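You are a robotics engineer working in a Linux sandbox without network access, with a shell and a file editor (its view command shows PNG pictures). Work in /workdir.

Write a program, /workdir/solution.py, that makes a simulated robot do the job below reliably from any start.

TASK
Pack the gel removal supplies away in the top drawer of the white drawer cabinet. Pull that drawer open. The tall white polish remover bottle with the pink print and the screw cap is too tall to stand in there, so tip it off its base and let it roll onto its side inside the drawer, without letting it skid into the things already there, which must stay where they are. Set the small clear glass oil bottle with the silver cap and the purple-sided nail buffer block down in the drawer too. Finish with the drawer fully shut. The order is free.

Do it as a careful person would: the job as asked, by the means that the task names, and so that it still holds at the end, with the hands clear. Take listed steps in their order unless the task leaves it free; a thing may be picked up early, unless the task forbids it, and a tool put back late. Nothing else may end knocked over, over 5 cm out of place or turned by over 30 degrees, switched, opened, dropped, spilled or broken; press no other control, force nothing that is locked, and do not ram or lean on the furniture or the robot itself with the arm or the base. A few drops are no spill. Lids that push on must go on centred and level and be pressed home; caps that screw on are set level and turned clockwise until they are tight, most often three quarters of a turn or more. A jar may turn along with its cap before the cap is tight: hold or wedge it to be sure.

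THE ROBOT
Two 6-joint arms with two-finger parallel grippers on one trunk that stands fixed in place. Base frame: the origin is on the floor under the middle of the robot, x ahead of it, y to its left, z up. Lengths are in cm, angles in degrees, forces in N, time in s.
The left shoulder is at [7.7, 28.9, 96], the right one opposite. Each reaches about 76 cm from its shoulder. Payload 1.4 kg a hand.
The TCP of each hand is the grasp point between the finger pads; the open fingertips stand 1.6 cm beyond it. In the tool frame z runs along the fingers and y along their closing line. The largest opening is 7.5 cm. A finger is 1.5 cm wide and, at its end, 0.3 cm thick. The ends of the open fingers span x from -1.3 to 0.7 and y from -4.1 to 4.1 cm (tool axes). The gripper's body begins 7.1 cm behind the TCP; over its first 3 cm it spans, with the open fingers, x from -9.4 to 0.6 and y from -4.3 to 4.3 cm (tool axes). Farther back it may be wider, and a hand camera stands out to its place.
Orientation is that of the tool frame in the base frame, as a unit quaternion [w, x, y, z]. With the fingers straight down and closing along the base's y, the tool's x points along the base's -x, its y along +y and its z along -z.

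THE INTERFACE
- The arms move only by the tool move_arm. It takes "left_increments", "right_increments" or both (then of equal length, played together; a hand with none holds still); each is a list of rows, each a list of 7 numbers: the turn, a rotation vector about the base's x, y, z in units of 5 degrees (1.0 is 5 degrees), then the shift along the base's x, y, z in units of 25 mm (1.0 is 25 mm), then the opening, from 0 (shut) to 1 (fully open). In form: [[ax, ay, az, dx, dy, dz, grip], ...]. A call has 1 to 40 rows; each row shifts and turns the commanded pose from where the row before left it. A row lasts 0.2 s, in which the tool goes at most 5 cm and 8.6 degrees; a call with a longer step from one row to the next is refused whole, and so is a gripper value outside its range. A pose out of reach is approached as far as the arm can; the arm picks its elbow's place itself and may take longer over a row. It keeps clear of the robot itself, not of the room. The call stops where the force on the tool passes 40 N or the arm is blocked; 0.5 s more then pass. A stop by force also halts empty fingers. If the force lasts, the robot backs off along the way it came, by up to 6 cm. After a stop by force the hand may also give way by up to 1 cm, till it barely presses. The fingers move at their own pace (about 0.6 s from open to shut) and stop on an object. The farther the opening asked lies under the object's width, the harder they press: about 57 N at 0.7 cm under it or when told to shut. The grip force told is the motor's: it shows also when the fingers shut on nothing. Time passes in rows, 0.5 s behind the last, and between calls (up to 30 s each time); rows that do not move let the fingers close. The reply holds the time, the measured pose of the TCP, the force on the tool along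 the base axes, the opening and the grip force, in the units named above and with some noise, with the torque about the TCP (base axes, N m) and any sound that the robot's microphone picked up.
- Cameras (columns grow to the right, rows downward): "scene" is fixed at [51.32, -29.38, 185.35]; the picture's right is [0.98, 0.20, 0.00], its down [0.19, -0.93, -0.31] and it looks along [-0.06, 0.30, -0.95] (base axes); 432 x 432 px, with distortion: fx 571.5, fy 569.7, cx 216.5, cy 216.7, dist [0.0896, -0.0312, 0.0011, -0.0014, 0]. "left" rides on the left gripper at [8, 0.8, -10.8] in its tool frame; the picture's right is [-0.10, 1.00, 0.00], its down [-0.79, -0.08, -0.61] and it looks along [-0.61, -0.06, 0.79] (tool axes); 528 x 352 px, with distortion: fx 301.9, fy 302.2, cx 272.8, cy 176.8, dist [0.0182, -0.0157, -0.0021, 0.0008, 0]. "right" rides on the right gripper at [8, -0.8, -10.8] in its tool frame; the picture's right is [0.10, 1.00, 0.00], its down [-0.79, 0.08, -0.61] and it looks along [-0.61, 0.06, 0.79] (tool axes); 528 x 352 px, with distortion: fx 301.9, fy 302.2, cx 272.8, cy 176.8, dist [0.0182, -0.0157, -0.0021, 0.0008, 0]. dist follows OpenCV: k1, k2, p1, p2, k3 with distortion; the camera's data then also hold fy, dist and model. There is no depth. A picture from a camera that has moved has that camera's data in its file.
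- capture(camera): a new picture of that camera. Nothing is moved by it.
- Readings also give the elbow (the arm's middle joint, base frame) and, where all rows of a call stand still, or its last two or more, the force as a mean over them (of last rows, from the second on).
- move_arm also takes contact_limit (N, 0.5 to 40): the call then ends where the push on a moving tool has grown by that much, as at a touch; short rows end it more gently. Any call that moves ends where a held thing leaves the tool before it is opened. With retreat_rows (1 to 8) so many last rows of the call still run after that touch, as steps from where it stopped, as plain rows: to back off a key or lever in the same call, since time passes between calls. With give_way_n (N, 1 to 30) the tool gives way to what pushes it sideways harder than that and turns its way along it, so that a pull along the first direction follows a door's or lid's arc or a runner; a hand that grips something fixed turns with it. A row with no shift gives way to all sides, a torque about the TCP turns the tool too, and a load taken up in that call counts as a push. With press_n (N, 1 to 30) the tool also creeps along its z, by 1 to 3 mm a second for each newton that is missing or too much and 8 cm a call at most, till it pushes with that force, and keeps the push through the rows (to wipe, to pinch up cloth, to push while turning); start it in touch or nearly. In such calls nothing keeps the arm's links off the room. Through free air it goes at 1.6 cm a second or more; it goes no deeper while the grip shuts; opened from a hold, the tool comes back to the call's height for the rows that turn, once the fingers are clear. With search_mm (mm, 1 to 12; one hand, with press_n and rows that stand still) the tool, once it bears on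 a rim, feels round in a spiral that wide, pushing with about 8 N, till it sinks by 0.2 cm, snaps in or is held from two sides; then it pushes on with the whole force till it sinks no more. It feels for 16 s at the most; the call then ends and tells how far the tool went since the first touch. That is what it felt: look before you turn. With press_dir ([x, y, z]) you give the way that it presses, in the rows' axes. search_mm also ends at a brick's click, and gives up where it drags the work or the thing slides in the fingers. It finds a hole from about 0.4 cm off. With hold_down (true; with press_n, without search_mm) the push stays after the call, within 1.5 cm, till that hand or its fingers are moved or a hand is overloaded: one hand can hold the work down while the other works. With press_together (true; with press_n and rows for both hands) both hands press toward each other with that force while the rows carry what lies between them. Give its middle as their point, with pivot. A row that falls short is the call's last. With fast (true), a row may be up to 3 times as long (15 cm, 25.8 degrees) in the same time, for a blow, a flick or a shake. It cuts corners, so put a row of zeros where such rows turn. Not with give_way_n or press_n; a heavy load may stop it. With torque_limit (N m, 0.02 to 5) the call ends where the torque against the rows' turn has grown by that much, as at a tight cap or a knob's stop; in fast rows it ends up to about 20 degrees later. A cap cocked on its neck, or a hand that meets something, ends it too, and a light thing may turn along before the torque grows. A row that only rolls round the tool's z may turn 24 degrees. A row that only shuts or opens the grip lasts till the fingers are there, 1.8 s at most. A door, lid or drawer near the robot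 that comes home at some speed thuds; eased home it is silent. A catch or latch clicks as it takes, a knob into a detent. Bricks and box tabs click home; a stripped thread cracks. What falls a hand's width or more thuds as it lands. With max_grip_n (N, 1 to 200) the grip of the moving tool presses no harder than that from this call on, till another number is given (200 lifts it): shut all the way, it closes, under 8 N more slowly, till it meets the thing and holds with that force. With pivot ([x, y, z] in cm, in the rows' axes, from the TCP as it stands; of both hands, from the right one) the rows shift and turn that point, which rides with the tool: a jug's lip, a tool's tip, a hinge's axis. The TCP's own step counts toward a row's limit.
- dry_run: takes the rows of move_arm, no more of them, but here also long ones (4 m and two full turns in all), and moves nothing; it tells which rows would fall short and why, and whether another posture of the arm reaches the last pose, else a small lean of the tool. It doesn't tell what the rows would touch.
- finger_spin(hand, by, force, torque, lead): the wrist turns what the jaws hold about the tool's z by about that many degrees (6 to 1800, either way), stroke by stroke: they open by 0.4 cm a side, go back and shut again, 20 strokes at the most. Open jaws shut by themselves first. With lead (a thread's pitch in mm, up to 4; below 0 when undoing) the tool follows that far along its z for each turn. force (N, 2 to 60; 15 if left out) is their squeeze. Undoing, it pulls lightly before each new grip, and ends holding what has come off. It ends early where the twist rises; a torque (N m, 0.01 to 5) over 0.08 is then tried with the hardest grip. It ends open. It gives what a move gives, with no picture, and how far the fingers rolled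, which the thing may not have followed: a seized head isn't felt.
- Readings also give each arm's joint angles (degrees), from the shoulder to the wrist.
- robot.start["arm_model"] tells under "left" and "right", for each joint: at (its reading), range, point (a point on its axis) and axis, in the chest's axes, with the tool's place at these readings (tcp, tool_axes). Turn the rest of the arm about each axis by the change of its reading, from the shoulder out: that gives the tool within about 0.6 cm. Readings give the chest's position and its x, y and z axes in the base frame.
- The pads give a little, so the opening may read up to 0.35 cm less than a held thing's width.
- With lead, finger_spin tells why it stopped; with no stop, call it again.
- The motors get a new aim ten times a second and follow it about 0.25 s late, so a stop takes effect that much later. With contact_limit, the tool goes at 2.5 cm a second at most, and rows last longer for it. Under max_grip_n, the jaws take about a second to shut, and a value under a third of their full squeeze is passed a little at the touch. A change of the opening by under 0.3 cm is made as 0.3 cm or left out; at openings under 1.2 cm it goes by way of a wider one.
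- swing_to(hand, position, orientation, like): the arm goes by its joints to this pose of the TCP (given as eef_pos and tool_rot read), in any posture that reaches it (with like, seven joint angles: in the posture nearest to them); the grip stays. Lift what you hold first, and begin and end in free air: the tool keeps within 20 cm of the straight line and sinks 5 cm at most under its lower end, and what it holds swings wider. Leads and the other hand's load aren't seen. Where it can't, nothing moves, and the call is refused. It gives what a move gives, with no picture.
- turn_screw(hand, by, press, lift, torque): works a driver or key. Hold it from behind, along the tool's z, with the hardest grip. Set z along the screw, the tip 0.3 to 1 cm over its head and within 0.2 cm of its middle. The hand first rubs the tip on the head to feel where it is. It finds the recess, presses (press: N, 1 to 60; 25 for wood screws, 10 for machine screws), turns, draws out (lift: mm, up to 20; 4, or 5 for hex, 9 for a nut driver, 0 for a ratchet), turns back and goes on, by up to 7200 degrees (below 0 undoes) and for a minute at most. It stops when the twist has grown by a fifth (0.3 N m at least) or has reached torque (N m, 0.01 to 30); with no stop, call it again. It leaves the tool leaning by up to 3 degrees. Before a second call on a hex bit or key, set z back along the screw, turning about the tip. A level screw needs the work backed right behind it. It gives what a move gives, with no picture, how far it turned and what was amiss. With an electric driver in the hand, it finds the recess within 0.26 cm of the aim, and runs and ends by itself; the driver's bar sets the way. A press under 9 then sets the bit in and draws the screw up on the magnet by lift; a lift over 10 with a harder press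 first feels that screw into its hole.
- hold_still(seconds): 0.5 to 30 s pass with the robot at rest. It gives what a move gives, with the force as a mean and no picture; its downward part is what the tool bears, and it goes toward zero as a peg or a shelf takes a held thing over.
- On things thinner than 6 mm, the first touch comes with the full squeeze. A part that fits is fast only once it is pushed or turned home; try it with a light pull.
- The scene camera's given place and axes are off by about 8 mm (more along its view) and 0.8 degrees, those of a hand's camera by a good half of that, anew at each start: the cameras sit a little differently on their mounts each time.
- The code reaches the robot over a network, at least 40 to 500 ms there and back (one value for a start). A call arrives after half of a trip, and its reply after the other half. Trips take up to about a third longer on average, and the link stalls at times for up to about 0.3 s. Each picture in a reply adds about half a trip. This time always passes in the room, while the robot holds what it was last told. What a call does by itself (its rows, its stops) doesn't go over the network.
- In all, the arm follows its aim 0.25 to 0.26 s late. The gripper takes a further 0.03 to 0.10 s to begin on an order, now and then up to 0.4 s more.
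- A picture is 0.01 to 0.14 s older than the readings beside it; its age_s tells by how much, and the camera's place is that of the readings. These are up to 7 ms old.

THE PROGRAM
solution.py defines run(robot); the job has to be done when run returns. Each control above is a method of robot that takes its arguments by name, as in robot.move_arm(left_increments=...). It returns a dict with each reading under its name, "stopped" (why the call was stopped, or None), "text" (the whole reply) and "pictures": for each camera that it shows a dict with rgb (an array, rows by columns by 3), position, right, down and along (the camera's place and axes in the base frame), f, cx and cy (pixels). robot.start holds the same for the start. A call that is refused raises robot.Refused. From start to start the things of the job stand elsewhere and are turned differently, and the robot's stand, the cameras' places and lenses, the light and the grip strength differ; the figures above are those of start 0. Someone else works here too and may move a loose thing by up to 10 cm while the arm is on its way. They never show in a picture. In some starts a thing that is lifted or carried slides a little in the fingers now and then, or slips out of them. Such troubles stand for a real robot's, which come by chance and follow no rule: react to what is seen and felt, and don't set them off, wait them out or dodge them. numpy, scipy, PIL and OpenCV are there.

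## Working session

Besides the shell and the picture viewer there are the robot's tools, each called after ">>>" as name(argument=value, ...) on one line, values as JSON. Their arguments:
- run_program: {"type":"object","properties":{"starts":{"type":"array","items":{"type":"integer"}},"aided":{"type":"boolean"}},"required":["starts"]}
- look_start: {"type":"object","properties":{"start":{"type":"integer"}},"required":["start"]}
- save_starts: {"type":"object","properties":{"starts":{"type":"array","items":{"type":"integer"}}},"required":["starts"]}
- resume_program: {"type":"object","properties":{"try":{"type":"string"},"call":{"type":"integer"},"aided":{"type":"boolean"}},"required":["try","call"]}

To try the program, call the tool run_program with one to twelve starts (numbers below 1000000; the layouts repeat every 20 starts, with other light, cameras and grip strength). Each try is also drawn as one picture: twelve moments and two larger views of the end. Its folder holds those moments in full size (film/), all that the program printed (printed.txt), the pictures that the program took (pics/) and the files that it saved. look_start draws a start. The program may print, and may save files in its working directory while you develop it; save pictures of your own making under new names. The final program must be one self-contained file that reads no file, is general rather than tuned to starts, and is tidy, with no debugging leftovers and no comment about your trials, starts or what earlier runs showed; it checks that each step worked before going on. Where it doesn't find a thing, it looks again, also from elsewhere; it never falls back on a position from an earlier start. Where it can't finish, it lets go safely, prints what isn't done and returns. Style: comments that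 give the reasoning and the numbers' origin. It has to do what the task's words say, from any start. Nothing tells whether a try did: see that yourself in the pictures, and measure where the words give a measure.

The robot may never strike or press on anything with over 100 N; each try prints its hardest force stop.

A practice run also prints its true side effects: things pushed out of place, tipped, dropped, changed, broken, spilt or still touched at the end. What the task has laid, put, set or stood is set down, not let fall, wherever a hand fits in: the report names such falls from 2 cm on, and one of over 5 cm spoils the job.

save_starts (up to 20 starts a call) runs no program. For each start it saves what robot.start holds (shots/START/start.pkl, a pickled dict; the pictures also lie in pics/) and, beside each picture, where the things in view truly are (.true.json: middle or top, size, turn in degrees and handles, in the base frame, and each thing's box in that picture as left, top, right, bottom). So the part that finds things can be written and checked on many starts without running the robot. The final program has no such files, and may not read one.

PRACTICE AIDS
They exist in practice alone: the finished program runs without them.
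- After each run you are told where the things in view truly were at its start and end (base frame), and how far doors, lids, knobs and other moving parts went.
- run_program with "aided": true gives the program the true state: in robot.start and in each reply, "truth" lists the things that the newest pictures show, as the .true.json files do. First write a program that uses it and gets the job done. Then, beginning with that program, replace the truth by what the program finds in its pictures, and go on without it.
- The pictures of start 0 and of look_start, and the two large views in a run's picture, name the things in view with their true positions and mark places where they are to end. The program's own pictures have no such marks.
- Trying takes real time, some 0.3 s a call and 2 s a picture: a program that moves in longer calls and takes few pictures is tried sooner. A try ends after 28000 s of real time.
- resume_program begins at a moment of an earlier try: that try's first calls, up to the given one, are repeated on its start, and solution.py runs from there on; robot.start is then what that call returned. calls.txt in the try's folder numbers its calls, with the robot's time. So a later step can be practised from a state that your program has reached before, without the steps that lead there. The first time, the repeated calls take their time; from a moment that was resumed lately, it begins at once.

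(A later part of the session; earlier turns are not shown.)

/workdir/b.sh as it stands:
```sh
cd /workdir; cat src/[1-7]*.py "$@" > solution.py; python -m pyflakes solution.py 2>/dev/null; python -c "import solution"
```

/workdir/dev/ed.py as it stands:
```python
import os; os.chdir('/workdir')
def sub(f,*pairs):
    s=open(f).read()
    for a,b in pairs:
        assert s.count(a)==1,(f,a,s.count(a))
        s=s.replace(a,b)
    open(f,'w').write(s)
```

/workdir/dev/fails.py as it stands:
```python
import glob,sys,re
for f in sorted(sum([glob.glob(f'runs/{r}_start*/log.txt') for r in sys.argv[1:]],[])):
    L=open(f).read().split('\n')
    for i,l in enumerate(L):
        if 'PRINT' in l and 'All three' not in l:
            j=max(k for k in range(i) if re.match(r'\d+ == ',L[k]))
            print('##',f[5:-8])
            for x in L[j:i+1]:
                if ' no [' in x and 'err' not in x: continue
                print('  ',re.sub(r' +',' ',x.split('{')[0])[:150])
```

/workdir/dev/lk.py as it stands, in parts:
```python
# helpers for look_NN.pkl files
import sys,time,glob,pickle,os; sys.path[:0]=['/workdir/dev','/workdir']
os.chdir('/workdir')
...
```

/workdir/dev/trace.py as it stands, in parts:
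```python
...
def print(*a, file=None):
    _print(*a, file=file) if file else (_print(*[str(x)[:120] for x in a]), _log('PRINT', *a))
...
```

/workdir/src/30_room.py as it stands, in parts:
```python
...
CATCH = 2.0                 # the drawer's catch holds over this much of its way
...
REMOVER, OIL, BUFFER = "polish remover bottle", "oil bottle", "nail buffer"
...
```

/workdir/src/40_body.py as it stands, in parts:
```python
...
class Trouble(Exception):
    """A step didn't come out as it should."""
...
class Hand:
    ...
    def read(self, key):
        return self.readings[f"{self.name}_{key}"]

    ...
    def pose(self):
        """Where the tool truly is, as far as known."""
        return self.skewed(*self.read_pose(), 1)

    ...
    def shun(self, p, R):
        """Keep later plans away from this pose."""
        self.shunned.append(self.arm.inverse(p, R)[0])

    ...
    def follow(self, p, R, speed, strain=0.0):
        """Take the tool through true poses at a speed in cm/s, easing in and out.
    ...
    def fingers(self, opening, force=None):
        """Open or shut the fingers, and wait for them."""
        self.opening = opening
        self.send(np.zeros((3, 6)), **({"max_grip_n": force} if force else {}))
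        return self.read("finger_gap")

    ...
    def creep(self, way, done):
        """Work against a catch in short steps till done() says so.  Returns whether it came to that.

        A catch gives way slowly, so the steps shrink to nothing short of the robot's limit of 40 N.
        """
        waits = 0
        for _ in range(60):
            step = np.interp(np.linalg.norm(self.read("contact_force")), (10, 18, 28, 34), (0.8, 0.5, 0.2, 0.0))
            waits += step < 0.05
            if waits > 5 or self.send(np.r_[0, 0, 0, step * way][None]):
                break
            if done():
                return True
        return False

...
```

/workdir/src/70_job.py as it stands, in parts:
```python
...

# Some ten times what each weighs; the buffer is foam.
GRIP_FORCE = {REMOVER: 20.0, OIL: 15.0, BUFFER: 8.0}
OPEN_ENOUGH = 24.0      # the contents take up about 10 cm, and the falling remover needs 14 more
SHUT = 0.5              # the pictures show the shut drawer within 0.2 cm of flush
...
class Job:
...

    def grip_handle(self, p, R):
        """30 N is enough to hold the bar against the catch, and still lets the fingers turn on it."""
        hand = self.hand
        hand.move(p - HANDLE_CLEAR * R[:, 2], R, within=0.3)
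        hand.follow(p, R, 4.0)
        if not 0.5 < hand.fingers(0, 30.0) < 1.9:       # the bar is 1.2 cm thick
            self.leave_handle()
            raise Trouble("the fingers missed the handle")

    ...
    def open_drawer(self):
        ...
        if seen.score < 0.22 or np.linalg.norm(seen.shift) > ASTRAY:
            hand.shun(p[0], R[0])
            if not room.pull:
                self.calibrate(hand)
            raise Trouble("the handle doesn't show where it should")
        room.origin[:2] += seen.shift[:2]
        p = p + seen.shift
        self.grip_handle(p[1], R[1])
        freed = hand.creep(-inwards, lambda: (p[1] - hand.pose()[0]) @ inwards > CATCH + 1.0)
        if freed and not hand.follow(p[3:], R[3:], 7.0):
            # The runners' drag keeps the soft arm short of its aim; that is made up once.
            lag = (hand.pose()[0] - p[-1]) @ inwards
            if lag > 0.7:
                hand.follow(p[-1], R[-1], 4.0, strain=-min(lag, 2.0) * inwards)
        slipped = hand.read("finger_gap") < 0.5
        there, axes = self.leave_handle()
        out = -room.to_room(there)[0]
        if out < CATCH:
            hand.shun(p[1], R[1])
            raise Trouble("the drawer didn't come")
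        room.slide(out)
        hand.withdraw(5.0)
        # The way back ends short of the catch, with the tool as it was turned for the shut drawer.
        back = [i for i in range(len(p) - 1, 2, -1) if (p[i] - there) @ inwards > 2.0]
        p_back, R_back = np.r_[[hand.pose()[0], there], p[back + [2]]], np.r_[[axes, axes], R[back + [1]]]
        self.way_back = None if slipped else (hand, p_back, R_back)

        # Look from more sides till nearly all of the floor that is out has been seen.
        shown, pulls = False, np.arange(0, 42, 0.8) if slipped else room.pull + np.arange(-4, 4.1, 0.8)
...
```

```bash
cd /workdir && python dev/chk.py 043; python dev/fails.py 043 2>&1 | cut -c1-220 | head -150
```

```text
43_start101 moved [0. 0. 0.] pol [29.4 10.1] t90 cut [31.2 -4.3] t0 nai [23.2 -1.4] t0 ang 4
43_start103 moved [0. 0. 0.] pol [29. 11.] t90 cut [22.7  2.3] t0 nai [25.5 -6.1] t0 ang -4
43_start107 moved [] ang nan
43_start109 moved [0. 0. 0.] pol [30.3 11.6] t90 cut [22.6  1.4] t0 nai [25.7 -5.7] t0 ang 1
43_start113 moved [0. 0. 0.] pol [30.8 11.2] t90 cut [22.9  2. ] t0 nai [25.5 -6.2] t0 ang -2
43_start114 moved [0. 0. 0.] pol [30.9  5.3] t90 cut [21.   8.3] t0 nai [26.1 -6.4] t0 ang -4
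43_start116 moved [0. 0. 0.] pol [29.9 10.1] t90 nai [22.5  2.2] t0 ang 0
43_start117 moved [0. 0. 0.] pol [30.5  7.9] t90 cut [25.7 -1.4] t0 nai [31.5 -6.9] t0 ang -3
43_start118 moved [0. 0. 0.] pol [29.8 11.5] t90 cut [25.1 -5.3] t0 nai [22.1  1.6] t0 ang 1
43_start119 moved [0. 0. 0.] pol [30.5  7.1] t90 cut [34.6 -3. ] t0 nai [27.3 -5.6] t0 ang -2
43_start155 moved [0.  0.  0.1] pol [30.1  6.2] t90 cut [33.9 -3.3] t0 nai [25.7 -5.7] t0 ang -11
043_start97 moved [0. 0. 0.] pol [30.6  6.1] t90 cut [33.  -4.1] t0 nai [25.3 -5.1] t0 ang -9
## 043_start101
   303 == oil bottle
   318 look 15 left at [-16.27 55.56 88.1 ] z [-0. -0. -1.]
   318 oil 0.48 ok [-15.79 54.13 79.79] h 7.2 yaw 0 sight 1.00 err [-0.15 -0.09 0.19] tilt 0
   324 look 16 left at [-15.72 54.17 82.95] z [ 0. -0. -1.]
   324 oil 0.49 ok [-15.77 54.22 79.81] h 7.2 yaw -1 sight 1.00 err [-0.13 0. 0.21] tilt 0
   333 fingers left (0, 15.0) -> 3.5 at [-15.86 54.19 79.09] slack [ 0.15 -0.06 0.2 ]
   337 SEND left stopped in row 1 (left hand): the held thing left the tool; the commanded pose is now the measured one ['stopped in row 1 (left hand): t
   337 PRINT oil bottle: the left arm was stopped: stopped in row 1 (left hand): the held thing left the tool; the commanded pose is now the measured one
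## 043_start103
   76 == polish remover bottle
   89 look 5 left at [-10.62 56.37 92.64] z [ 0.23 -0.12 -0.97]
   89 pol 0.62 ok [-8.37 51.24 82.64] h 13.6 yaw -6 sight 0.99 err [ 0.15 -0.26 -0.11] tilt 0
   89 oil 0.39 ok [-15.35 51.78 79.97] h 7.2 yaw 1 sight 0.74 err [ 0.07 -0.08 0.37] tilt 0
   89 nai 0.55 ok [-14.95 30.28 76.09] h 1.3 yaw 135 sight 1.00 err [ 0.27 -0.68 -0.51] tilt 0
   89 PRINT polish remover bottle: it doesn't lie as thought
## 043_start107
   30 == opening
   43 look 3 right at [-5.57 0.25 66.65] z [ 0.7 -0. -0.71]
   43 seen 0.40 [0.11 0.59 0.18] [ 0.13 0.27 -0.36] pull 0.0 true handle [ 0.29 -0.32 60.7 ] 0.0
   51 fingers right (0, 30.0) -> 1.16 at [ 0.34 -0.04 61.11] slack [ 0.06 -0.13 -0.14]
   66 SEND right stopped in row 1 (right hand): the held thing left the tool; the commanded pose is now the measured one ['stopped in row 1 (right hand):
   66 crept False ['0.2/13/0.03', '0.1/14/0.09', '-0.0/21/0.16', '-0.1/24/0.21', '-0.3/24/0.21', '-0.4/27/0.21', '-0.5/26/0.21', '-0.7/27/0.21', '-0.8/26
   69 fingers right (3.6,) -> 3.6 at [-5.72 0.46 60.42] slack [ 0.06 -0.13 -0.14]
   77 look 4 right at [-15.54 -1.59 88.88] z [ 0.17 -0. -0.99]
   77 seen 0.56 [-0.3 -0.94 0.32] [-0.13 0.23 0.67] pull -0.3 true handle [ 0.17 -0.91 60.7 ] 0.0
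   77 contents []
   91 look 5 right at [ -5.92 -16.86 86.39] z [ 0.18 0.29 -0.94]
   91 seen 0.62 [ 0.95 -0.57 -1.41] [-0.25 -0.92 1.03] pull 0.3 true handle [ 0.17 -0.91 60.7 ] 0.0
   91 nai 0.23 no [-24.23 47.2 76.91] h 1.3 yaw 77 sight 0.38 err [-2.16 7.38 0.31] tilt 0
   91 contents []
   109 look 6 left at [-9.99 14.68 86.54] z [ 0.25 -0.25 -0.93]
   109 seen 0.46 [-1.09 -0.94 1.07] [ 0.87 -0.83 -1.06] pull -0.1 true handle [ 0.17 -0.91 60.7 ] 0.0
   109 contents []
   122 look 7 left at [-23. 2.4 92.66] z [ 0.33 0. -0.94]
   122 seen 0.58 [-1.05 -2.3 0.23] [-0.12 0.16 -0.24] pull -0.3 true handle [ 0.17 -0.91 60.7 ] 0.0
   122 contents []
   122 PRINT opening: the drawer doesn't show as open
## 043_start107
   133 == opening
   145 look 8 right at [-5.72 0.26 66.37] z [ 0.71 -0. -0.71]
   145 seen 0.40 [ 0.06 -0.05 0.19] [ 0.38 0.37 -0.3 ] pull 0.0 true handle [ 0.17 -0.91 60.7 ] 0.0
   153 fingers right (0, 30.0) -> 1.16 at [ 0.24 0.12 61.15] slack [-0.04 0.05 -0.09]
   169 SEND right stopped in row 1 (right hand): the held thing left the tool; the commanded pose is now the measured one ['stopped in row 1 (right hand)
   169 crept False ['0.1/10/0.04', '-0.0/17/0.11', '-0.1/21/0.16', '-0.2/21/0.21', '-0.4/23/0.21', '-0.6/27/0.2', '-0.7/29/0.21', '-0.8/27/0.22', '-0.9/2
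   172 fingers right (3.6,) -> 3.6 at [-5.71 0.36 60.52] slack [-0.04 0.05 -0.09]
   180 look 9 right at [-15.43 -1.16 88.94] z [ 0.17 -0. -0.99]
   180 seen 0.57 [-0.2 -0.63 0.25] [-0.11 0.15 0.16] pull -0.3 true handle [ 0.12 -0.87 60.7 ] 0.0
   180 contents []
   195 look 10 right at [ -6.21 -16.46 87.04] z [ 0.24 0.24 -0.94]
   195 seen 0.62 [ 0.53 1.49 -0.71] [-0.56 -0.63 0.76] pull 0.4 true handle [ 0.12 -0.87 60.7 ] 0.0
   195 contents []
   214 look 11 left at [-9.99 14.57 86.2 ] z [ 0.25 -0.23 -0.94]
   214 seen 0.49 [-1.33 -0.75 1.29] [ 0.87 -0.61 -1.13] pull -0.2 true handle [ 0.12 -0.87 60.7 ] 0.0
   214 contents []
   228 look 12 left at [-23.22 2.73 92.01] z [ 0.32 0. -0.95]
   228 seen 0.57 [-1.2 -2.35 0.3 ] [ 0.25 0.21 -0.22] pull -0.2 true handle [ 0.12 -0.87 60.7 ] 0.0
   228 contents []
   228 PRINT opening: the drawer doesn't show as open
## 043_start107
   240 == opening
   251 look 13 right at [-5.71 0.19 66.27] z [ 0.7 0. -0.71]
   251 seen 0.41 [-0.05 0.09 0.22] [ 0.25 0.29 -0.48] pull -0.0 true handle [ 0.12 -0.87 60.7 ] 0.0
   259 fingers right (0, 30.0) -> 1.16 at [ 0.39 0.18 61.09] slack [ 0. 0.03 -0.17]
   276 SEND right stopped in row 1 (right hand): the held thing left the tool; the commanded pose is now the measured one ['stopped in row 1 (right hand)
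   276 crept False ['0.2/12/0.04', '0.1/20/0.13', '0.0/22/0.17', '-0.1/21/0.2', '-0.2/26/0.24', '-0.4/22/0.21', '-0.5/26/0.21', '-0.7/28/0.2', '-0.8/32/0
   279 fingers right (3.6,) -> 3.6 at [-5.98 0.02 60.17] slack [ 0. 0.03 -0.17]
   287 look 14 right at [-15.51 -1.38 88.93] z [ 0.17 -0. -0.99]
   287 seen 0.56 [-0.27 -0.59 0.22] [-0.57 0.21 -0.15] pull -0.3 true handle [ 0.17 -0.96 60.7 ] 0.0
   287 contents []
   301 look 15 right at [ -5.94 -16.98 86.43] z [ 0.18 0.3 -0.94]
   301 seen 0.62 [ 1.01 -0.6 -1.39] [-0.13 -0.74 1.11] pull 0.3 true handle [ 0.17 -0.96 60.7 ] 0.0
   301 nai 0.25 no [-25.21 49.39 76.2 ] h 1.3 yaw 99 sight 0.50 err [-3.13 9.62 -0.4 ] tilt 0
   301 contents []
   319 look 16 left at [-10.03 14.9 86.1 ] z [ 0.23 -0.23 -0.95]
   319 seen 0.53 [-1.17 -1.03 1.19] [ 0.81 -0.56 -1.02] pull -0.2 true handle [ 0.17 -0.96 60.7 ] 0.0
   319 contents []
   331 look 17 left at [-23.24 2.71 92.28] z [ 0.33 -0. -0.94]
   331 seen 0.57 [-1.15 -2.47 0.44] [-0.11 0.49 0.14] pull -0.1 true handle [ 0.17 -0.96 60.7 ] 0.0
   331 contents []
   331 PRINT opening: the drawer doesn't show as open
## 043_start107
   343 == opening
   354 look 18 right at [-5.44 -0.03 66.31] z [ 0.7 -0. -0.71]
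   354 seen 0.42 [ 0.06 -0.26 0.18] [0.62 0.28 0.1 ] pull -0.0 true handle [ 0.17 -0.96 60.7 ] 0.0
   361 fingers right (0, 30.0) -> 1.13 at [ 0.3 0.06 61.07] slack [ 0.02 0.04 -0.11]
   380 SEND right stopped in row 1 (right hand): the held thing left the tool; the commanded pose is now the measured one ['stopped in row 1 (right hand)
   380 crept False ['0.1/16/0.06', '0.0/13/0.11', '-0.1/23/0.18', '-0.2/26/0.2', '-0.2/29/0.21', '-0.4/24/0.2', '-0.5/26/0.19', '-0.6/29/0.21', '-0.7/30/
   383 fingers right (3.6,) -> 3.6 at [-5.99 0.05 60.21] slack [ 0.02 0.04 -0.11]
   391 look 19 right at [-15.63 -1.43 88.84] z [ 0.17 0. -0.99]
   391 seen 0.56 [-0.2 -0.78 0.15] [0.19 0.4 0.47] pull -0.3 true handle [ 0.1 -0.7 60.7] 0.0
   391 contents []
   404 look 20 right at [ -5.94 -16.02 87.13] z [ 0.25 0.24 -0.94]
   404 seen 0.60 [ 0.43 1.82 -0.39] [-0.64 0.62 0.75] pull 0.3 true handle [ 0.1 -0.7 60.7] 0.0
   404 contents []
   422 look 21 left at [-9.89 14.57 86.07] z [ 0.25 -0.23 -0.94]
   422 seen 0.49 [-1.21 -0.64 1.14] [ 0.8 -0.71 -1.22] pull -0.2 true handle [ 0.1 -0.7 60.7] 0.0
   422 contents []
   434 look 22 left at [-23. 2.84 92.22] z [ 0.32 0. -0.95]
   434 seen 0.58 [-1.2 -2.11 0.28] [-0.02 0.27 -0.23] pull -0.3 true handle [ 0.1 -0.7 60.7] 0.0
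   434 contents []
   434 PRINT opening: the drawer doesn't show as open
## 043_start107
   445 == opening
   456 look 23 right at [-5.38 0.14 66.44] z [ 0.71 0. -0.71]
   456 seen 0.40 [-0.01 0.26 0.21] [ 0.18 0.33 -0.42] pull -0.0 true handle [ 0.1 -0.7 60.7] 0.0
   464 fingers right (0, 30.0) -> 1.16 at [ 0.29 0.02 61.12] slack [-0.09 -0.03 -0.11]
   480 SEND right stopped in row 1 (right hand): the held thing left the tool; the commanded pose is now the measured one ['stopped in row 1 (right hand)
   480 crept False ['0.1/16/0.05', '0.0/15/0.09', '-0.1/20/0.16', '-0.2/25/0.21', '-0.3/25/0.21', '-0.5/25/0.22', '-0.6/29/0.21', '-0.7/21/0.2', '-0.9/31
   483 fingers right (3.6,) -> 3.6 at [-5.78 0.4 60.53] slack [-0.09 -0.03 -0.11]
   492 look 24 right at [-15.35 -1.33 88.99] z [ 0.17 -0. -0.99]
   492 seen 0.57 [-0.34 -0.78 0.32] [-0.08 0.27 0.12] pull -0.3 true handle [ 0.12 -0.95 60.7 ] 0.0
   492 contents []
   505 look 25 right at [ -6.25 -16.18 87.07] z [ 0.24 0.24 -0.94]
   505 seen 0.62 [ 0.48 1.31 -0.69] [-0.62 -0.65 0.85] pull 0.4 true handle [ 0.12 -0.95 60.7 ] 0.0
   505 contents []
   523 look 26 left at [-10.14 14.67 86.23] z [ 0.24 -0.21 -0.95]
   523 seen 0.51 [-1.24 -0.87 1.2 ] [ 0.91 -0.64 -1.03] pull -0.2 true handle [ 0.12 -0.95 60.7 ] 0.0
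   523 contents []
   536 look 27 left at [-23.12 2.59 92.11] z [ 0.32 -0. -0.95]
   536 seen 0.57 [-1.26 -2.5 0.32] [0.31 0.28 0.01] pull -0.2 true handle [ 0.12 -0.95 60.7 ] 0.0
   536 contents []
   536 PRINT opening: the drawer doesn't show as open
## 043_start107
   547 == opening
   558 look 28 right at [-5.9 0.12 66.48] z [ 0.7 0.01 -0.71]
   558 seen 0.41 [-0.02 -0.1 0.19] [ 0.45 0.34 -0.37] pull -0.0 true handle [ 0.12 -0.95 60.7 ] 0.0
   565 fingers right (0, 30.0) -> 1.16 at [ 0.3 0.02 61.17] slack [-0.07 -0.06 -0.07]
   580 SEND right stopped in row 1 (right hand): the held thing left the tool; the commanded pose is now the measured one ['stopped in row 1 (right hand)
   580 crept False ['0.1/14/0.04', '0.0/13/0.09', '-0.1/20/0.16', '-0.2/22/0.2', '-0.4/25/0.23', '-0.6/27/0.2', '-0.6/26/0.2', '-0.8/28/0.2', '-0.9/28/0.
   583 fingers right (3.6,) -> 3.6 at [-5.45 0.44 60.61] slack [-0.07 -0.06 -0.07]
   591 look 29 right at [-15.38 -1.32 88.85] z [ 0.16 -0.01 -0.99]
   591 seen 0.57 [-0.22 -0.78 0.17] [-0.11 0.27 0.2 ] pull -0.3 true handle [ 0.13 -0.85 60.7 ] 0.0
   591 contents []
   604 look 30 right at [ -6.09 -17.02 86.45] z [ 0.18 0.29 -0.94]
   604 seen 0.63 [ 0.13 -0.97 -0.02] [-0.07 -0.95 1.08] pull 0.2 true handle [ 0.13 -0.85 60.7 ] 0.0
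   604 contents []
   622 look 31 left at [-9.96 14.65 86.22] z [ 0.24 -0.21 -0.95]
   622 seen 0.48 [-0.52 -1.42 0.16] [ 0.14 -0.92 -1.67] pull -0.1 true handle [ 0.13 -0.85 60.7 ] 0.0
   622 contents []
   633 look 32 left at [-23.14 2.57 92.15] z [ 0.32 -0.01 -0.95]
   633 seen 0.56 [-1.3 -2.16 0.47] [ 0.01 0.32 -0.35] pull -0.2 true handle [ 0.13 -0.85 60.7 ] 0.0
   633 oil 0.20 no [-9.29 25.64 78.02] h 3.5 yaw -91 sight 0.90 err [ -0.64 -14.48 -1.58] tilt 0
   633 contents []
   633 PRINT opening: the drawer doesn't show as open
## 043_start107
   648 == done parking cpu 0 pull 0.0 
   648 PRINT Not done: the polish remover bottle isn't packed as it should be; the oil bottle isn't packed as it should be; the nail buffer isn't packed 
## 043_start109
   176 == oil bottle
```

```bash
cd /workdir && cat dev/trace.py; cut -c1-200 runs/043_start107/log.txt | sed 's/{.*//' | head -90
```

```text
# ---- development tracing (not part of the final program)
import pickle, time
np.set_printoptions(precision=2, suppress=True, linewidth=200)
_J = {}
def _log(*a):
    with open('log.txt', 'a') as f: print('%.0f' % _J['job'].hand.readings['time_s'] if _J else '', *a, file=f)
def _rr(p): return _J['job'].room.to_room(p)
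def _wrap(cls, name, before=None, after=None):
    f = getattr(cls, name) if cls else globals()[name]
    def g(*a, **k):
        if before: before(*a, **k)
        t0 = time.process_time(); r = f(*a, **k)
        if after: after(r, time.process_time() - t0, *a, **k)
        return r
    if cls: setattr(cls, name, g)
    else: globals()[name] = g
def _looked(v, dt, h):
    _J['n'] = _J.get('n', -1) + 1; j = _J['job']
    pickle.dump(dict(view=vars(v), room=j.room and (j.room.origin, j.room.yaw, j.room.pull), hand=h.name, pose=h.pose(), step=_J.get('step'), truth=_J.get('truth')), open('look_%02d.pkl' % _J['n'], 'wb'))
    _log('look', _J['n'], h.name, 'at', _rr(h.pose()[0]) if j.room else '', 'z', h.pose()[1][:, 2])
_wrap(Job, '__init__', after=lambda r, dt, s, robot: (_J.update(job=s), _log('mounts', [h.mount for h in s.hands])))
_wrap(Hand, 'look', after=_looked)
class _Robot:
    def __init__(s, r): s.r = r; s.start = r.start; s.Refused = r.Refused; s.move_arm = r.move_arm
    def capture(s, camera):
        x = s.r.capture(camera=camera); _J['truth'] = x.get('truth'); return x
_run = run
def run(robot): _run(_Robot(robot))
def _err(t):
    n = {REMOVER: 'polish remover bottle', OIL: 'cuticle oil bottle', BUFFER: 'nail buffer'}[t.name]
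    x = next((x for x in _J.get('truth') or [] if x['name'] == n and (t.name != BUFFER or abs(x['size'][1] - 2.7) < .01)), None)
    return ('err', t.centre - x['centre'] - (x['tilt'] < 45) * UP * (SIZE[t.name][2] - x['size'][2]) / 2, 'tilt', x['tilt']) if x else ()
def _errh(s):
    x = next((x for x in _J.get('truth') or [] if x['name'] == 'top drawer'), None)
    return ('true handle', _rr(x['handles'][0]), x['now']) if x else ()
_wrap(Job, 'attempt', lambda s, about, step: (_J.update(step=about), _log('==', about)), lambda r, dt, s, about, step: _log('== done' if r else '== FAILED', about, 'cpu %.0f' % dt, 'pull %.1f' % s.room.pull if s.room else '', {n[:3]: (_rr(t.centre), t.lying) for n, t in s.room.things.items()} if s.room else ''))
_wrap(Job, 'next_step', after=lambda r, dt, s: _log('planned in %.1f' % dt))
_wrap(Job, 'plan_for', after=lambda c, dt, s, name: _log('plan', name, 'cost %.1f' % c.cost, c.hand and (c.hand.name, c.R[:, 2], c.width, 'lean', c.places.lean, 'z', round(c.places.centre[0][2]))))
_wrap(Seen, '__init__', after=lambda r, dt, s, *a, **k: _log('  seen %.2f' % s.score, s.shift, to_rotvec(s.turn), 'pull %.1f' % s.pull, *_errh(s)))
_wrap(None, 'find_room', after=lambda r, dt, s: _log('  room %.2f' % r[1], r[0] and (r[0].origin, r[0].yaw)))
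_wrap(None, 'find_thing', after=lambda r, dt, s, name, feet: r[0] and r[1] > SURE[name] - .12 and _log('  ', name[:3], '%.2f' % r[1], 'ok' if r[1] > SURE[name] else 'no', _rr(r[0].centre), 'h', r[0].height, 'yaw %.0f' % bearing(r[0].axes[:, 2 if r[0].lying else 0]), 'sight %.2f' % share_in_sight(s.view, r[0]), *_err(r[0])))
_wrap(None, 'find_contents', after=lambda r, dt, v, room: _log('  contents', [(_rr(b.centre)[:2], 2 * b.half[:2]) for b in r[0]]))
_wrap(Hand, 'fingers', after=lambda r, dt, h, *a: _log('fingers', h.name, a, '->', r, 'at', _rr(h.pose()[0]), 'slack', h.slack[:3]))
_wrap(Hand, 'touch_down', after=lambda r, dt, h, p, R: _log('touched', h.pose()[0] - p, 'F', h.read('contact_force')))
_wrap(Hand, 'send', after=lambda r, dt, h, *a, **k: (r or 'heard' in h.readings['text']) and _log('  SEND', h.name, r, [l[:160] for l in h.readings['text'].split('\n') if not l.startswith(('left_', 'right_', 'chest', 'time_s', 'left joints', 'right joints'))], 'at', _rr(h.pose()[0])))
_wrap(Job, 'let_go', before=lambda s: _J.update(put=s.hand.held(), puth=s.hand.name))
def _puterr(v, dt, h):
    t = _J.pop('put', None)
    if t: _log('  PUT', t.name[:3], _J['puth'], 'meant', _rr(t.centre), 'in' if _J['job'].room.in_drawer(t.centre) else 'desk', *[x @ _J['job'].room.axes if isinstance(x, np.ndarray) else x for x in _err(t)])
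_wrap(Hand, 'look', after=_puterr)
_print = print
def print(*a, file=None):
    _print(*a, file=file) if file else (_print(*[str(x)[:120] for x in a]), _log('PRINT', *a))
def _crept(r, dt, h, way, done): _log('crept', r, _J.pop('steps', None))
_wrap(Hand, 'creep', before=lambda *a: _J.update(steps=[]), after=_crept)
def _step(r, dt, h, *a, **k):
    if 'steps' in _J: _J['steps'].append('%.1f/%.0f/%s%s' % (_rr(h.pose()[0])[0], np.linalg.norm(h.read('contact_force')), next((x['now'] for x in h.readings.get('truth') or [] if x['name'] == 'top drawer'), '?'), '!' * ('click' in h.readings['text'])))
_wrap(Hand, 'send', after=_step)
0 mounts [array([ 0.26, -0.09, -0.2 ]), array([ 0.36, -0.69,  0.02])]
0 == finding the cabinet
0   room 0.48 (array([62.97, -9.4 ,  0.  ]), -0.16507950577192387)
10 look 0 left at [-19.1    2.4   80.01] z [ 0.3  -0.17 -0.94]
10   seen 0.47 [ 0.47 -3.18  1.48] [-3.88 -1.56 -1.83] pull 0.0 true handle [ 1.02  1.4  60.7 ] 0.0
21 look 1 right at [-14.76  -0.99  72.21] z [ 0.34 -0.   -0.94]
21   seen 0.49 [1.41 3.48 0.79] [ 2.81 -1.68  0.55] pull -0.0 true handle [ 1.14  2.   60.7 ] 0.0
21 == done finding the cabinet cpu 7 pull 0.0 
21 planned in 0.0
21 == looking
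30 look 2 left at [-34.8   38.2  104.63] z [ 0.33 -0.09 -0.94]
30    pol 0.54 ok [-9.42 31.78 82.91] h 13.6 yaw 3 sight 0.99 err [ 0.29 -0.47  0.16] tilt 0
30    oil 0.46 ok [-7.99 40.2  79.88] h 7.2 yaw -5 sight 1.00 err [ 0.54 -0.45  0.28] tilt 0
30    nai 0.51 ok [-21.43  40.54  76.75] h 1.3 yaw 43 sight 1.00 err [0.5  0.12 0.15] tilt 0
30 == done looking cpu 4 pull 0.0 
30 planned in 0.0
30 == opening
43 look 3 right at [-5.57  0.25 66.65] z [ 0.7  -0.   -0.71]
43   seen 0.40 [0.11 0.59 0.18] [ 0.13  0.27 -0.36] pull 0.0 true handle [ 0.29 -0.32 60.7 ] 0.0
51 fingers right (0, 30.0) -> 1.16 at [ 0.34 -0.04 61.11] slack [ 0.06 -0.13 -0.14]
66   SEND right stopped in row 1 (right hand): the held thing left the tool; the commanded pose is now the measured one ['stopped in row 1 (right hand): the held thing left the tool; the commanded pos
66 crept False ['0.2/13/0.03', '0.1/14/0.09', '-0.0/21/0.16', '-0.1/24/0.21', '-0.3/24/0.21', '-0.4/27/0.21', '-0.5/26/0.21', '-0.7/27/0.21', '-0.8/26/0.2', '-0.9/28/0.21', '-1.0/27/0.21', '-1.2/26/0.
69 fingers right (3.6,) -> 3.6 at [-5.72  0.46 60.42] slack [ 0.06 -0.13 -0.14]
77 look 4 right at [-15.54  -1.59  88.88] z [ 0.17 -0.   -0.99]
77   seen 0.56 [-0.3  -0.94  0.32] [-0.13  0.23  0.67] pull -0.3 true handle [ 0.17 -0.91 60.7 ] 0.0
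77   contents []
91 look 5 right at [ -5.92 -16.86  86.39] z [ 0.18  0.29 -0.94]
91   seen 0.62 [ 0.95 -0.57 -1.41] [-0.25 -0.92  1.03] pull 0.3 true handle [ 0.17 -0.91 60.7 ] 0.0
91    nai 0.23 no [-24.23  47.2   76.91] h 1.3 yaw 77 sight 0.38 err [-2.16  7.38  0.31] tilt 0
91   contents []
109 look 6 left at [-9.99 14.68 86.54] z [ 0.25 -0.25 -0.93]
109   seen 0.46 [-1.09 -0.94  1.07] [ 0.87 -0.83 -1.06] pull -0.1 true handle [ 0.17 -0.91 60.7 ] 0.0
109   contents []
122 look 7 left at [-23.     2.4   92.66] z [ 0.33  0.   -0.94]
122   seen 0.58 [-1.05 -2.3   0.23] [-0.12  0.16 -0.24] pull -0.3 true handle [ 0.17 -0.91 60.7 ] 0.0
122   contents []
122 PRINT opening: the drawer doesn't show as open
133 == FAILED opening cpu 44 pull 0.0 
133 planned in 0.0
133 == opening
145 look 8 right at [-5.72  0.26 66.37] z [ 0.71 -0.   -0.71]
145   seen 0.40 [ 0.06 -0.05  0.19] [ 0.38  0.37 -0.3 ] pull 0.0 true handle [ 0.17 -0.91 60.7 ] 0.0
153 fingers right (0, 30.0) -> 1.16 at [ 0.24  0.12 61.15] slack [-0.04  0.05 -0.09]
169   SEND right stopped in row 1 (right hand): the held thing left the tool; the commanded pose is now the measured one ['stopped in row 1 (right hand): the held thing left the tool; the commanded po
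169 crept False ['0.1/10/0.04', '-0.0/17/0.11', '-0.1/21/0.16', '-0.2/21/0.21', '-0.4/23/0.21', '-0.6/27/0.2', '-0.7/29/0.21', '-0.8/27/0.22', '-0.9/27/0.21', '-1.1/27/0.22', '-1.2/28/0.22', '-1.3/28/
172 fingers right (3.6,) -> 3.6 at [-5.71  0.36 60.52] slack [-0.04  0.05 -0.09]
180 look 9 right at [-15.43  -1.16  88.94] z [ 0.17 -0.   -0.99]
180   seen 0.57 [-0.2  -0.63  0.25] [-0.11  0.15  0.16] pull -0.3 true handle [ 0.12 -0.87 60.7 ] 0.0
180   contents []
195 look 10 right at [ -6.21 -16.46  87.04] z [ 0.24  0.24 -0.94]
195   seen 0.62 [ 0.53  1.49 -0.71] [-0.56 -0.63  0.76] pull 0.4 true handle [ 0.12 -0.87 60.7 ] 0.0
195   contents []
214 look 11 left at [-9.99 14.57 86.2 ] z [ 0.25 -0.23 -0.94]
214   seen 0.49 [-1.33 -0.75  1.29] [ 0.87 -0.61 -1.13] pull -0.2 true handle [ 0.12 -0.87 60.7 ] 0.0
214   contents []
228 look 12 left at [-23.22   2.73  92.01] z [ 0.32  0.   -0.95]
228   seen 0.57 [-1.2  -2.35  0.3 ] [ 0.25  0.21 -0.22] pull -0.2 true handle [ 0.12 -0.87 60.7 ] 0.0
228   contents []
228 PRINT opening: the drawer doesn't show as open
240 == FAILED opening cpu 47 pull 0.0 
240 planned in 0.0
240 == opening
251 look 13 right at [-5.71  0.19 66.27] z [ 0.7   0.   -0.71]
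251   seen 0.41 [-0.05  0.09  0.22] [ 0.25  0.29 -0.48] pull -0.0 true handle [ 0.12 -0.87 60.7 ] 0.0
259 fingers right (0, 30.0) -> 1.16 at [ 0.39  0.18 61.09] slack [ 0.    0.03 -0.17]
276   SEND right stopped in row 1 (right hand): the held thing left the tool; the commanded pose is now the measured one ['stopped in row 1 (right hand): the held thing left the tool; the commanded po
276 crept False ['0.2/12/0.04', '0.1/20/0.13', '0.0/22/0.17', '-0.1/21/0.2', '-0.2/26/0.24', '-0.4/22/0.21', '-0.5/26/0.21', '-0.7/28/0.2', '-0.8/32/0.21', '-0.8/27/0.21', '-0.9/27/0.21', '-1.1/29/0.2
279 fingers right (3.6,) -> 3.6 at [-5.98  0.02 60.17] slack [ 0.    0.03 -0.17]
287 look 14 right at [-15.51  -1.38  88.93] z [ 0.17 -0.   -0.99]
287   seen 0.56 [-0.27 -0.59  0.22] [-0.57  0.21 -0.15] pull -0.3 true handle [ 0.17 -0.96 60.7 ] 0.0
287   contents []
301 look 15 right at [ -5.94 -16.98  86.43] z [ 0.18  0.3  -0.94]
301   seen 0.62 [ 1.01 -0.6  -1.39] [-0.13 -0.74  1.11] pull 0.3 true handle [ 0.17 -0.96 60.7 ] 0.0
301    nai 0.25 no [-25.21  49.39  76.2 ] h 1.3 yaw 99 sight 0.50 err [-3.13  9.62 -0.4 ] tilt 0
301   contents []
319 look 16 left at [-10.03  14.9   86.1 ] z [ 0.23 -0.23 -0.95]
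319   seen 0.53 [-1.17 -1.03  1.19] [ 0.81 -0.56 -1.02] pull -0.2 true handle [ 0.17 -0.96 60.7 ] 0.0
319   contents []
331 look 17 left at [-23.24   2.71  92.28] z [ 0.33 -0.   -0.94]
331   seen 0.57 [-1.15 -2.47  0.44] [-0.11  0.49  0.14] pull -0.1 true handle [ 0.17 -0.96 60.7 ] 0.0
331   contents []
331 PRINT opening: the drawer doesn't show as open
343 == FAILED opening cpu 43 pull 0.0 
343 planned in 0.0
343 == opening
354 look 18 right at [-5.44 -0.03 66.31] z [ 0.7  -0.   -0.71]
354   seen 0.42 [ 0.06 -0.26  0.18] [0.62 0.28 0.1 ] pull -0.0 true handle [ 0.17 -0.96 60.7 ] 0.0
361 fingers right (0, 30.0) -> 1.13 at [ 0.3   0.06 61.07] slack [ 0.02  0.04 -0.11]
380   SEND right stopped in row 1 (right hand): the held thing left the tool; the commanded pose is now the measured one ['stopped in row 1 (right hand): the held thing left the tool; the commanded po
380 crept False ['0.1/16/0.06', '0.0/13/0.11', '-0.1/23/0.18', '-0.2/26/0.2', '-0.2/29/0.21', '-0.4/24/0.2', '-0.5/26/0.19', '-0.6/29/0.21', '-0.7/30/0.21', '-0.8/27/0.21', '-0.8/31/0.22', '-0.9/26/0.
```

```bash
cd /workdir && grep crept runs/043_start107/log.txt | head -2; echo; for d in runs/043_start* runs/039_start*; do echo -n "$d: "; grep crept $d/log.txt | head -1 | python -c "
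import sys,re
s=sys.stdin.read()
st=re.findall(r\"'([-\d.]+)/(\d+)/([-\d.?]+)\",s)
print(len(st), 'peak', max([int(x[1]) for x in st] or [0]), 'last', st[-3:])"; done
```

```text
66 crept False ['0.2/13/0.03', '0.1/14/0.09', '-0.0/21/0.16', '-0.1/24/0.21', '-0.3/24/0.21', '-0.4/27/0.21', '-0.5/26/0.21', '-0.7/27/0.21', '-0.8/26/0.2', '-0.9/28/0.21', '-1.0/27/0.21', '-1.2/26/0.24', '-1.3/26/0.24', '-1.4/25/0.23', '-1.5/28/0.22', '-1.7/28/0.21', '-5.7/1/0.0']
169 crept False ['0.1/10/0.04', '-0.0/17/0.11', '-0.1/21/0.16', '-0.2/21/0.21', '-0.4/23/0.21', '-0.6/27/0.2', '-0.7/29/0.21', '-0.8/27/0.22', '-0.9/27/0.21', '-1.1/27/0.22', '-1.2/28/0.22', '-1.3/28/0.22', '-1.4/29/0.22', '-1.5/27/0.22', '-1.6/26/0.22', '-1.7/27/0.23', '-5.7/2/0.0']

runs/043_start101: 6 peak 15 last [('-1.3', '10', '1.42'), ('-2.2', '9', '2.41'), ('-3.1', '5', '3.26')]
runs/043_start103: 8 peak 17 last [('-1.7', '10', '1.59'), ('-3.0', '7', '2.9'), ('-3.9', '7', '3.77')]
runs/043_start107: 17 peak 28 last [('-1.5', '28', '0.22'), ('-1.7', '28', '0.21'), ('-5.7', '1', '0.0')]
runs/043_start109: 11 peak 29 last [('-1.0', '23', '0.74'), ('-1.8', '15', '1.54'), ('-3.0', '14', '2.86')]
runs/043_start113: 7 peak 19 last [('-1.4', '13', '1.42'), ('-2.4', '11', '2.5'), ('-3.2', '7', '3.29')]
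runs/043_start114: 7 peak 17 last [('-2.0', '9', '1.84'), ('-2.9', '9', '2.77'), ('-3.8', '11', '3.65')]
runs/043_start116: 7 peak 16 last [('-2.1', '9', '2.06'), ('-3.0', '8', '2.94'), ('-3.8', '10', '3.76')]
runs/043_start117: 9 peak 24 last [('-1.1', '18', '1.04'), ('-2.2', '8', '2.25'), ('-3.3', '9', '3.31')]
runs/043_start118: 9 peak 27 last [('-0.6', '24', '0.61'), ('-1.6', '12', '1.69'), ('-3.0', '7', '3.04')]
runs/043_start119: 7 peak 20 last [('-0.7', '19', '0.62'), ('-1.7', '11', '1.65'), ('-3.1', '8', '3.08')]
runs/043_start155: 12 peak 25 last [('-0.5', '25', '0.26'), ('-1.8', '14', '1.65'), ('-5.0', '5', '5.0')]
runs/043_start97: 7 peak 18 last [('-1.1', '14', '1.19'), ('-2.2', '6', '2.35'), ('-3.1', '7', '3.23')]
runs/039_start100: 8 peak 25 last [('-0.7', '20', '0.73'), ('-1.6', '12', '1.66'), ('-3.1', '3', '3.1')]
runs/039_start101: 6 peak 13 last [('-1.1', '11', '1.13'), ('-2.2', '8', '2.29'), ('-3.1', '9', '3.15')]
runs/039_start102: 7 peak 20 last [('-1.2', '10', '1.18'), ('-2.4', '9', '2.48'), ('-3.3', '8', '3.36')]
runs/039_start104: 7 peak 16 last [('-1.6', '15', '1.73'), ('-2.5', '9', '2.61'), ('-3.4', '7', '3.5')]
runs/039_start105: 8 peak 23 last [('-1.5', '15', '1.62'), ('-2.6', '7', '2.65'), ('-3.5', '8', '3.57')]
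runs/039_start106: 10 peak 27 last [('-1.1', '20', '0.93'), ('-2.3', '11', '2.21'), ('-3.6', '8', '3.51')]
runs/039_start108: 8 peak 23 last [('-1.3', '13', '1.39'), ('-2.5', '8', '2.59'), ('-3.4', '9', '3.5')]
runs/039_start110: 8 peak 23 last [('-1.0', '16', '1.11'), ('-2.4', '9', '2.51'), ('-3.3', '6', '3.42')]
runs/039_start111: 7 peak 17 last [('-2.0', '14', '2.21'), ('-2.7', '8', '2.87'), ('-3.6', '7', '3.79')]
runs/039_start112: 9 peak 25 last [('-1.0', '16', '1.26'), ('-2.3', '6', '2.57'), ('-3.3', '8', '3.57')]
runs/039_start115: 12 peak 24 last [('-0.8', '24', '0.24'), ('-1.4', '20', '0.89'), ('-4.9', '6', '4.69')]
runs/039_start135: 9 peak 19 last [('-0.9', '19', '0.42'), ('-2.9', '7', '2.5'), ('-4.5', '6', '4.23')]
```

```bash
cd /workdir && for d in runs/043_start* runs/039_start*; do echo -n "$d: "; grep crept $d/log.txt | python -c "
import sys,re
for s in sys.stdin.read().strip().split('\n'):
    st=re.findall(r\"'([-\d.]+)/(\d+)/([-\d.?]+)\",s)
    print('(%d'%len(st), 'peak', max([int(x[1]) for x in st] or [0]), end=') ')
print()"; done
```

```text
runs/043_start101: (6 peak 15) (7 peak 16) (1 peak 17) 
runs/043_start103: (8 peak 17) (6 peak 14) (1 peak 15) 
runs/043_start107: (17 peak 28) (17 peak 29) (19 peak 32) (21 peak 31) (17 peak 31) (17 peak 30) 
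runs/043_start109: (11 peak 29) (6 peak 13) (1 peak 9) 
runs/043_start113: (7 peak 19) (6 peak 16) (1 peak 21) 
runs/043_start114: (7 peak 17) (7 peak 18) (1 peak 9) 
runs/043_start116: (7 peak 16) (7 peak 17) (1 peak 18) 
runs/043_start117: (9 peak 24) (6 peak 14) (1 peak 13) 
runs/043_start118: (9 peak 27) (6 peak 15) (1 peak 14) 
runs/043_start119: (7 peak 20) (6 peak 16) (1 peak 3) 
runs/043_start155: (12 peak 25) (6 peak 12) (1 peak 10) 
runs/043_start97: (7 peak 18) (6 peak 13) (1 peak 14) 
runs/039_start100: (8 peak 25) (6 peak 16) 
runs/039_start101: (6 peak 13) (6 peak 13) 
runs/039_start102: (7 peak 20) (7 peak 17) 
runs/039_start104: (7 peak 16) (8 peak 17) 
runs/039_start105: (8 peak 23) (7 peak 17) 
runs/039_start106: (10 peak 27) (5 peak 17) 
runs/039_start108: (8 peak 23) (7 peak 17) 
runs/039_start110: (8 peak 23) (5 peak 12) 
runs/039_start111: (7 peak 17) (8 peak 19) 
runs/039_start112: (9 peak 25) (7 peak 15) 
runs/039_start115: (12 peak 24) (5 peak 9) 
runs/039_start135: (9 peak 19) (5 peak 12) 
```

```bash
cd /workdir && cat > /tmp/ed1.py <<'EOF'
import sys; sys.path.insert(0,'/workdir/dev')
from ed import sub
sub('/workdir/src/70_job.py',
('''# Some ten times what each weighs; the buffer is foam.
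GRIP_FORCE = {REMOVER: 20.0, OIL: 15.0, BUFFER: 8.0}
''','''# The remover is thin plastic and the buffer is foam, so they get some ten times their weight.  Glass bears more.
GRIP_FORCE = {REMOVER: 20.0, OIL: 30.0, BUFFER: 8.0}
FULL_GRIP = 200.0       # lifts the limit; the smooth bar needs all of the grip against the catch's 15 to 35 N
EASY_GRIP = 30.0        # holds the bar against the runners' drag, and still lets the fingers turn on it
'''),
('''    def grip_handle(self, p, R):
        """30 N is enough to hold the bar against the catch, and still lets the fingers turn on it."""
        hand = self.hand
''','''    def grip_handle(self, p, R):
        """Come in along the fingers and shut them on the bar."""
        hand = self.hand
'''),
('''hand.fingers(0, 30.0) < 1.9:       # the bar''','''hand.fingers(0, EASY_GRIP) < 1.9:      # the bar'''),
('''        freed = hand.creep(-inwards, lambda: (p[1] - hand.pose()[0]) @ inwards > CATCH + 1.0)
        if freed and not hand.follow(p[3:], R[3:], 7.0):
''','''        hand.fingers(0, FULL_GRIP)
        freed = hand.creep(-inwards, lambda: (p[1] - hand.pose()[0]) @ inwards > CATCH + 1.0)
        slipped = hand.fingers(0, EASY_GRIP) < 0.5
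        if freed and not slipped and not hand.follow(p[3:], R[3:], 7.0):
'''),
('''        if out < CATCH:
            hand.shun(p[1], R[1])
            raise Trouble("the drawer didn't come")
''','''        if slipped or out < CATCH:
            hand.shun(p[1], R[1])
        if out < CATCH:
            raise Trouble("the drawer didn't come")
'''))
sub('/workdir/src/40_body.py',
('(10, 18, 28, 34), (0.8, 0.5, 0.2, 0.0))','(10, 18, 28, 39), (0.8, 0.5, 0.2, 0.0))'))
EOF
python /tmp/ed1.py && sh b.sh dev/trace.py; cat dev/pt3.py
```

```text
# offline: plan the whole job in every layout, with random skews
from lk import *
exec(open('src/70_job.py').read())
import json
from multiprocessing import Pool
def setup(n,seed):
    s=pickle.load(open(f'shots/{n}/start.pkl','rb')); rng=np.random.default_rng(seed*100+n)
    j=Job(type('R',(),{'start':s})())
    T=[]
    for f in glob.glob(f'shots/{n}/pics/*.true.json'):
        x=json.load(open(f)); T+=x if isinstance(x,list) else next(v for v in x.values() if isinstance(v,list))
    d=next(x for x in T if x['name']=='top drawer')
    room=Room(np.array(d['handles'][0][:2])+rng.normal(size=2)*.6*bool(seed),bearing(-np.array(d['axis'])))
    j.room=room
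    for h in j.hands: h.room=room; h.skew=rng.normal(size=3)*2*bool(seed)
    for name in SIZE:
        t=true_thing(T,name)
        if t: room.note(t)
    return j,rng
def one(a):
    n,seed=a; j,rng=setup(n,seed); room=j.room; out=[]
    def best(plan):
        P=[plan(h) for h in j.hands]; i=np.argmin([x[0] for x in P]); return P[i],HANDS[i][0]
    (c,p,R),h=best(plan_pull); room.slide(-room.to_room(p[-1])[0]-.5); out.append('pull %s %.1f c%.1f t%.0f'%(h,room.pull,c,np.degrees(np.arccos(-R[0,2,2]))))
    for u,v,a,b in (17.3,-6.3,4.4,3.4),(13.4,3.9,4.2,10.3),(12.3,-6.3,3.4,4.3):
        room.contents.append(Box(room.to_base([u-room.pull,v,DRAWER_Z+1.75]),(a,b,3.5),room.yaw))
    j.opened=True
    for _ in range(10):
        todo=[x for x in room.things if not j.packed(x)]
        if not todo: break
        if j.to_be_tipped(REMOVER):
            (c,p,R),h=best(plan_tip); out.append('tip %s c%.1f'%(h,c)); t=room.things[REMOVER]
            room.note(Thing(REMOVER,t.centre+8*room.axes[:,0]+rng.uniform(-3,3)*room.axes[:,1],room.axes@turn(1,90))); continue
        names=[x for x in todo if x==REMOVER] or todo
        P={x:j.plan_for(x) for x in names}; name=min(names,key=lambda x:P[x].cost+(x==OIL)); c=P[name]
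        if not c.hand: out.append(name[:3]+' NONE'); break
        ce,ax=in_tool(room.things.pop(name),c.p,c.R); p,R,cost=put_poses(c.hand,c.places,ce,ax,c.width); t=c.places.thing(cost.argmin()); room.note(t)
        if room.in_drawer(t.centre): j.set_down.add(name)
        out.append('%s %s%s c%.1f'%(name[:3],c.hand.name[0],'' if room.in_drawer(t.centre) else '>desk',c.cost)+(' lean%d'%c.places.lean if c.places.lean else ''))
    (c,p,R),h=best(plan_push); out.append('push %s c%.1f'%(h,c))
    return '%d/%d '%(n,seed)+' | '.join(out)
if __name__=='__main__':
    with Pool(2) as P:
        for r in P.imap(one,[(n,s) for n in eval(sys.argv[1]) for s in eval(sys.argv[2])]): print(r,flush=True)
```

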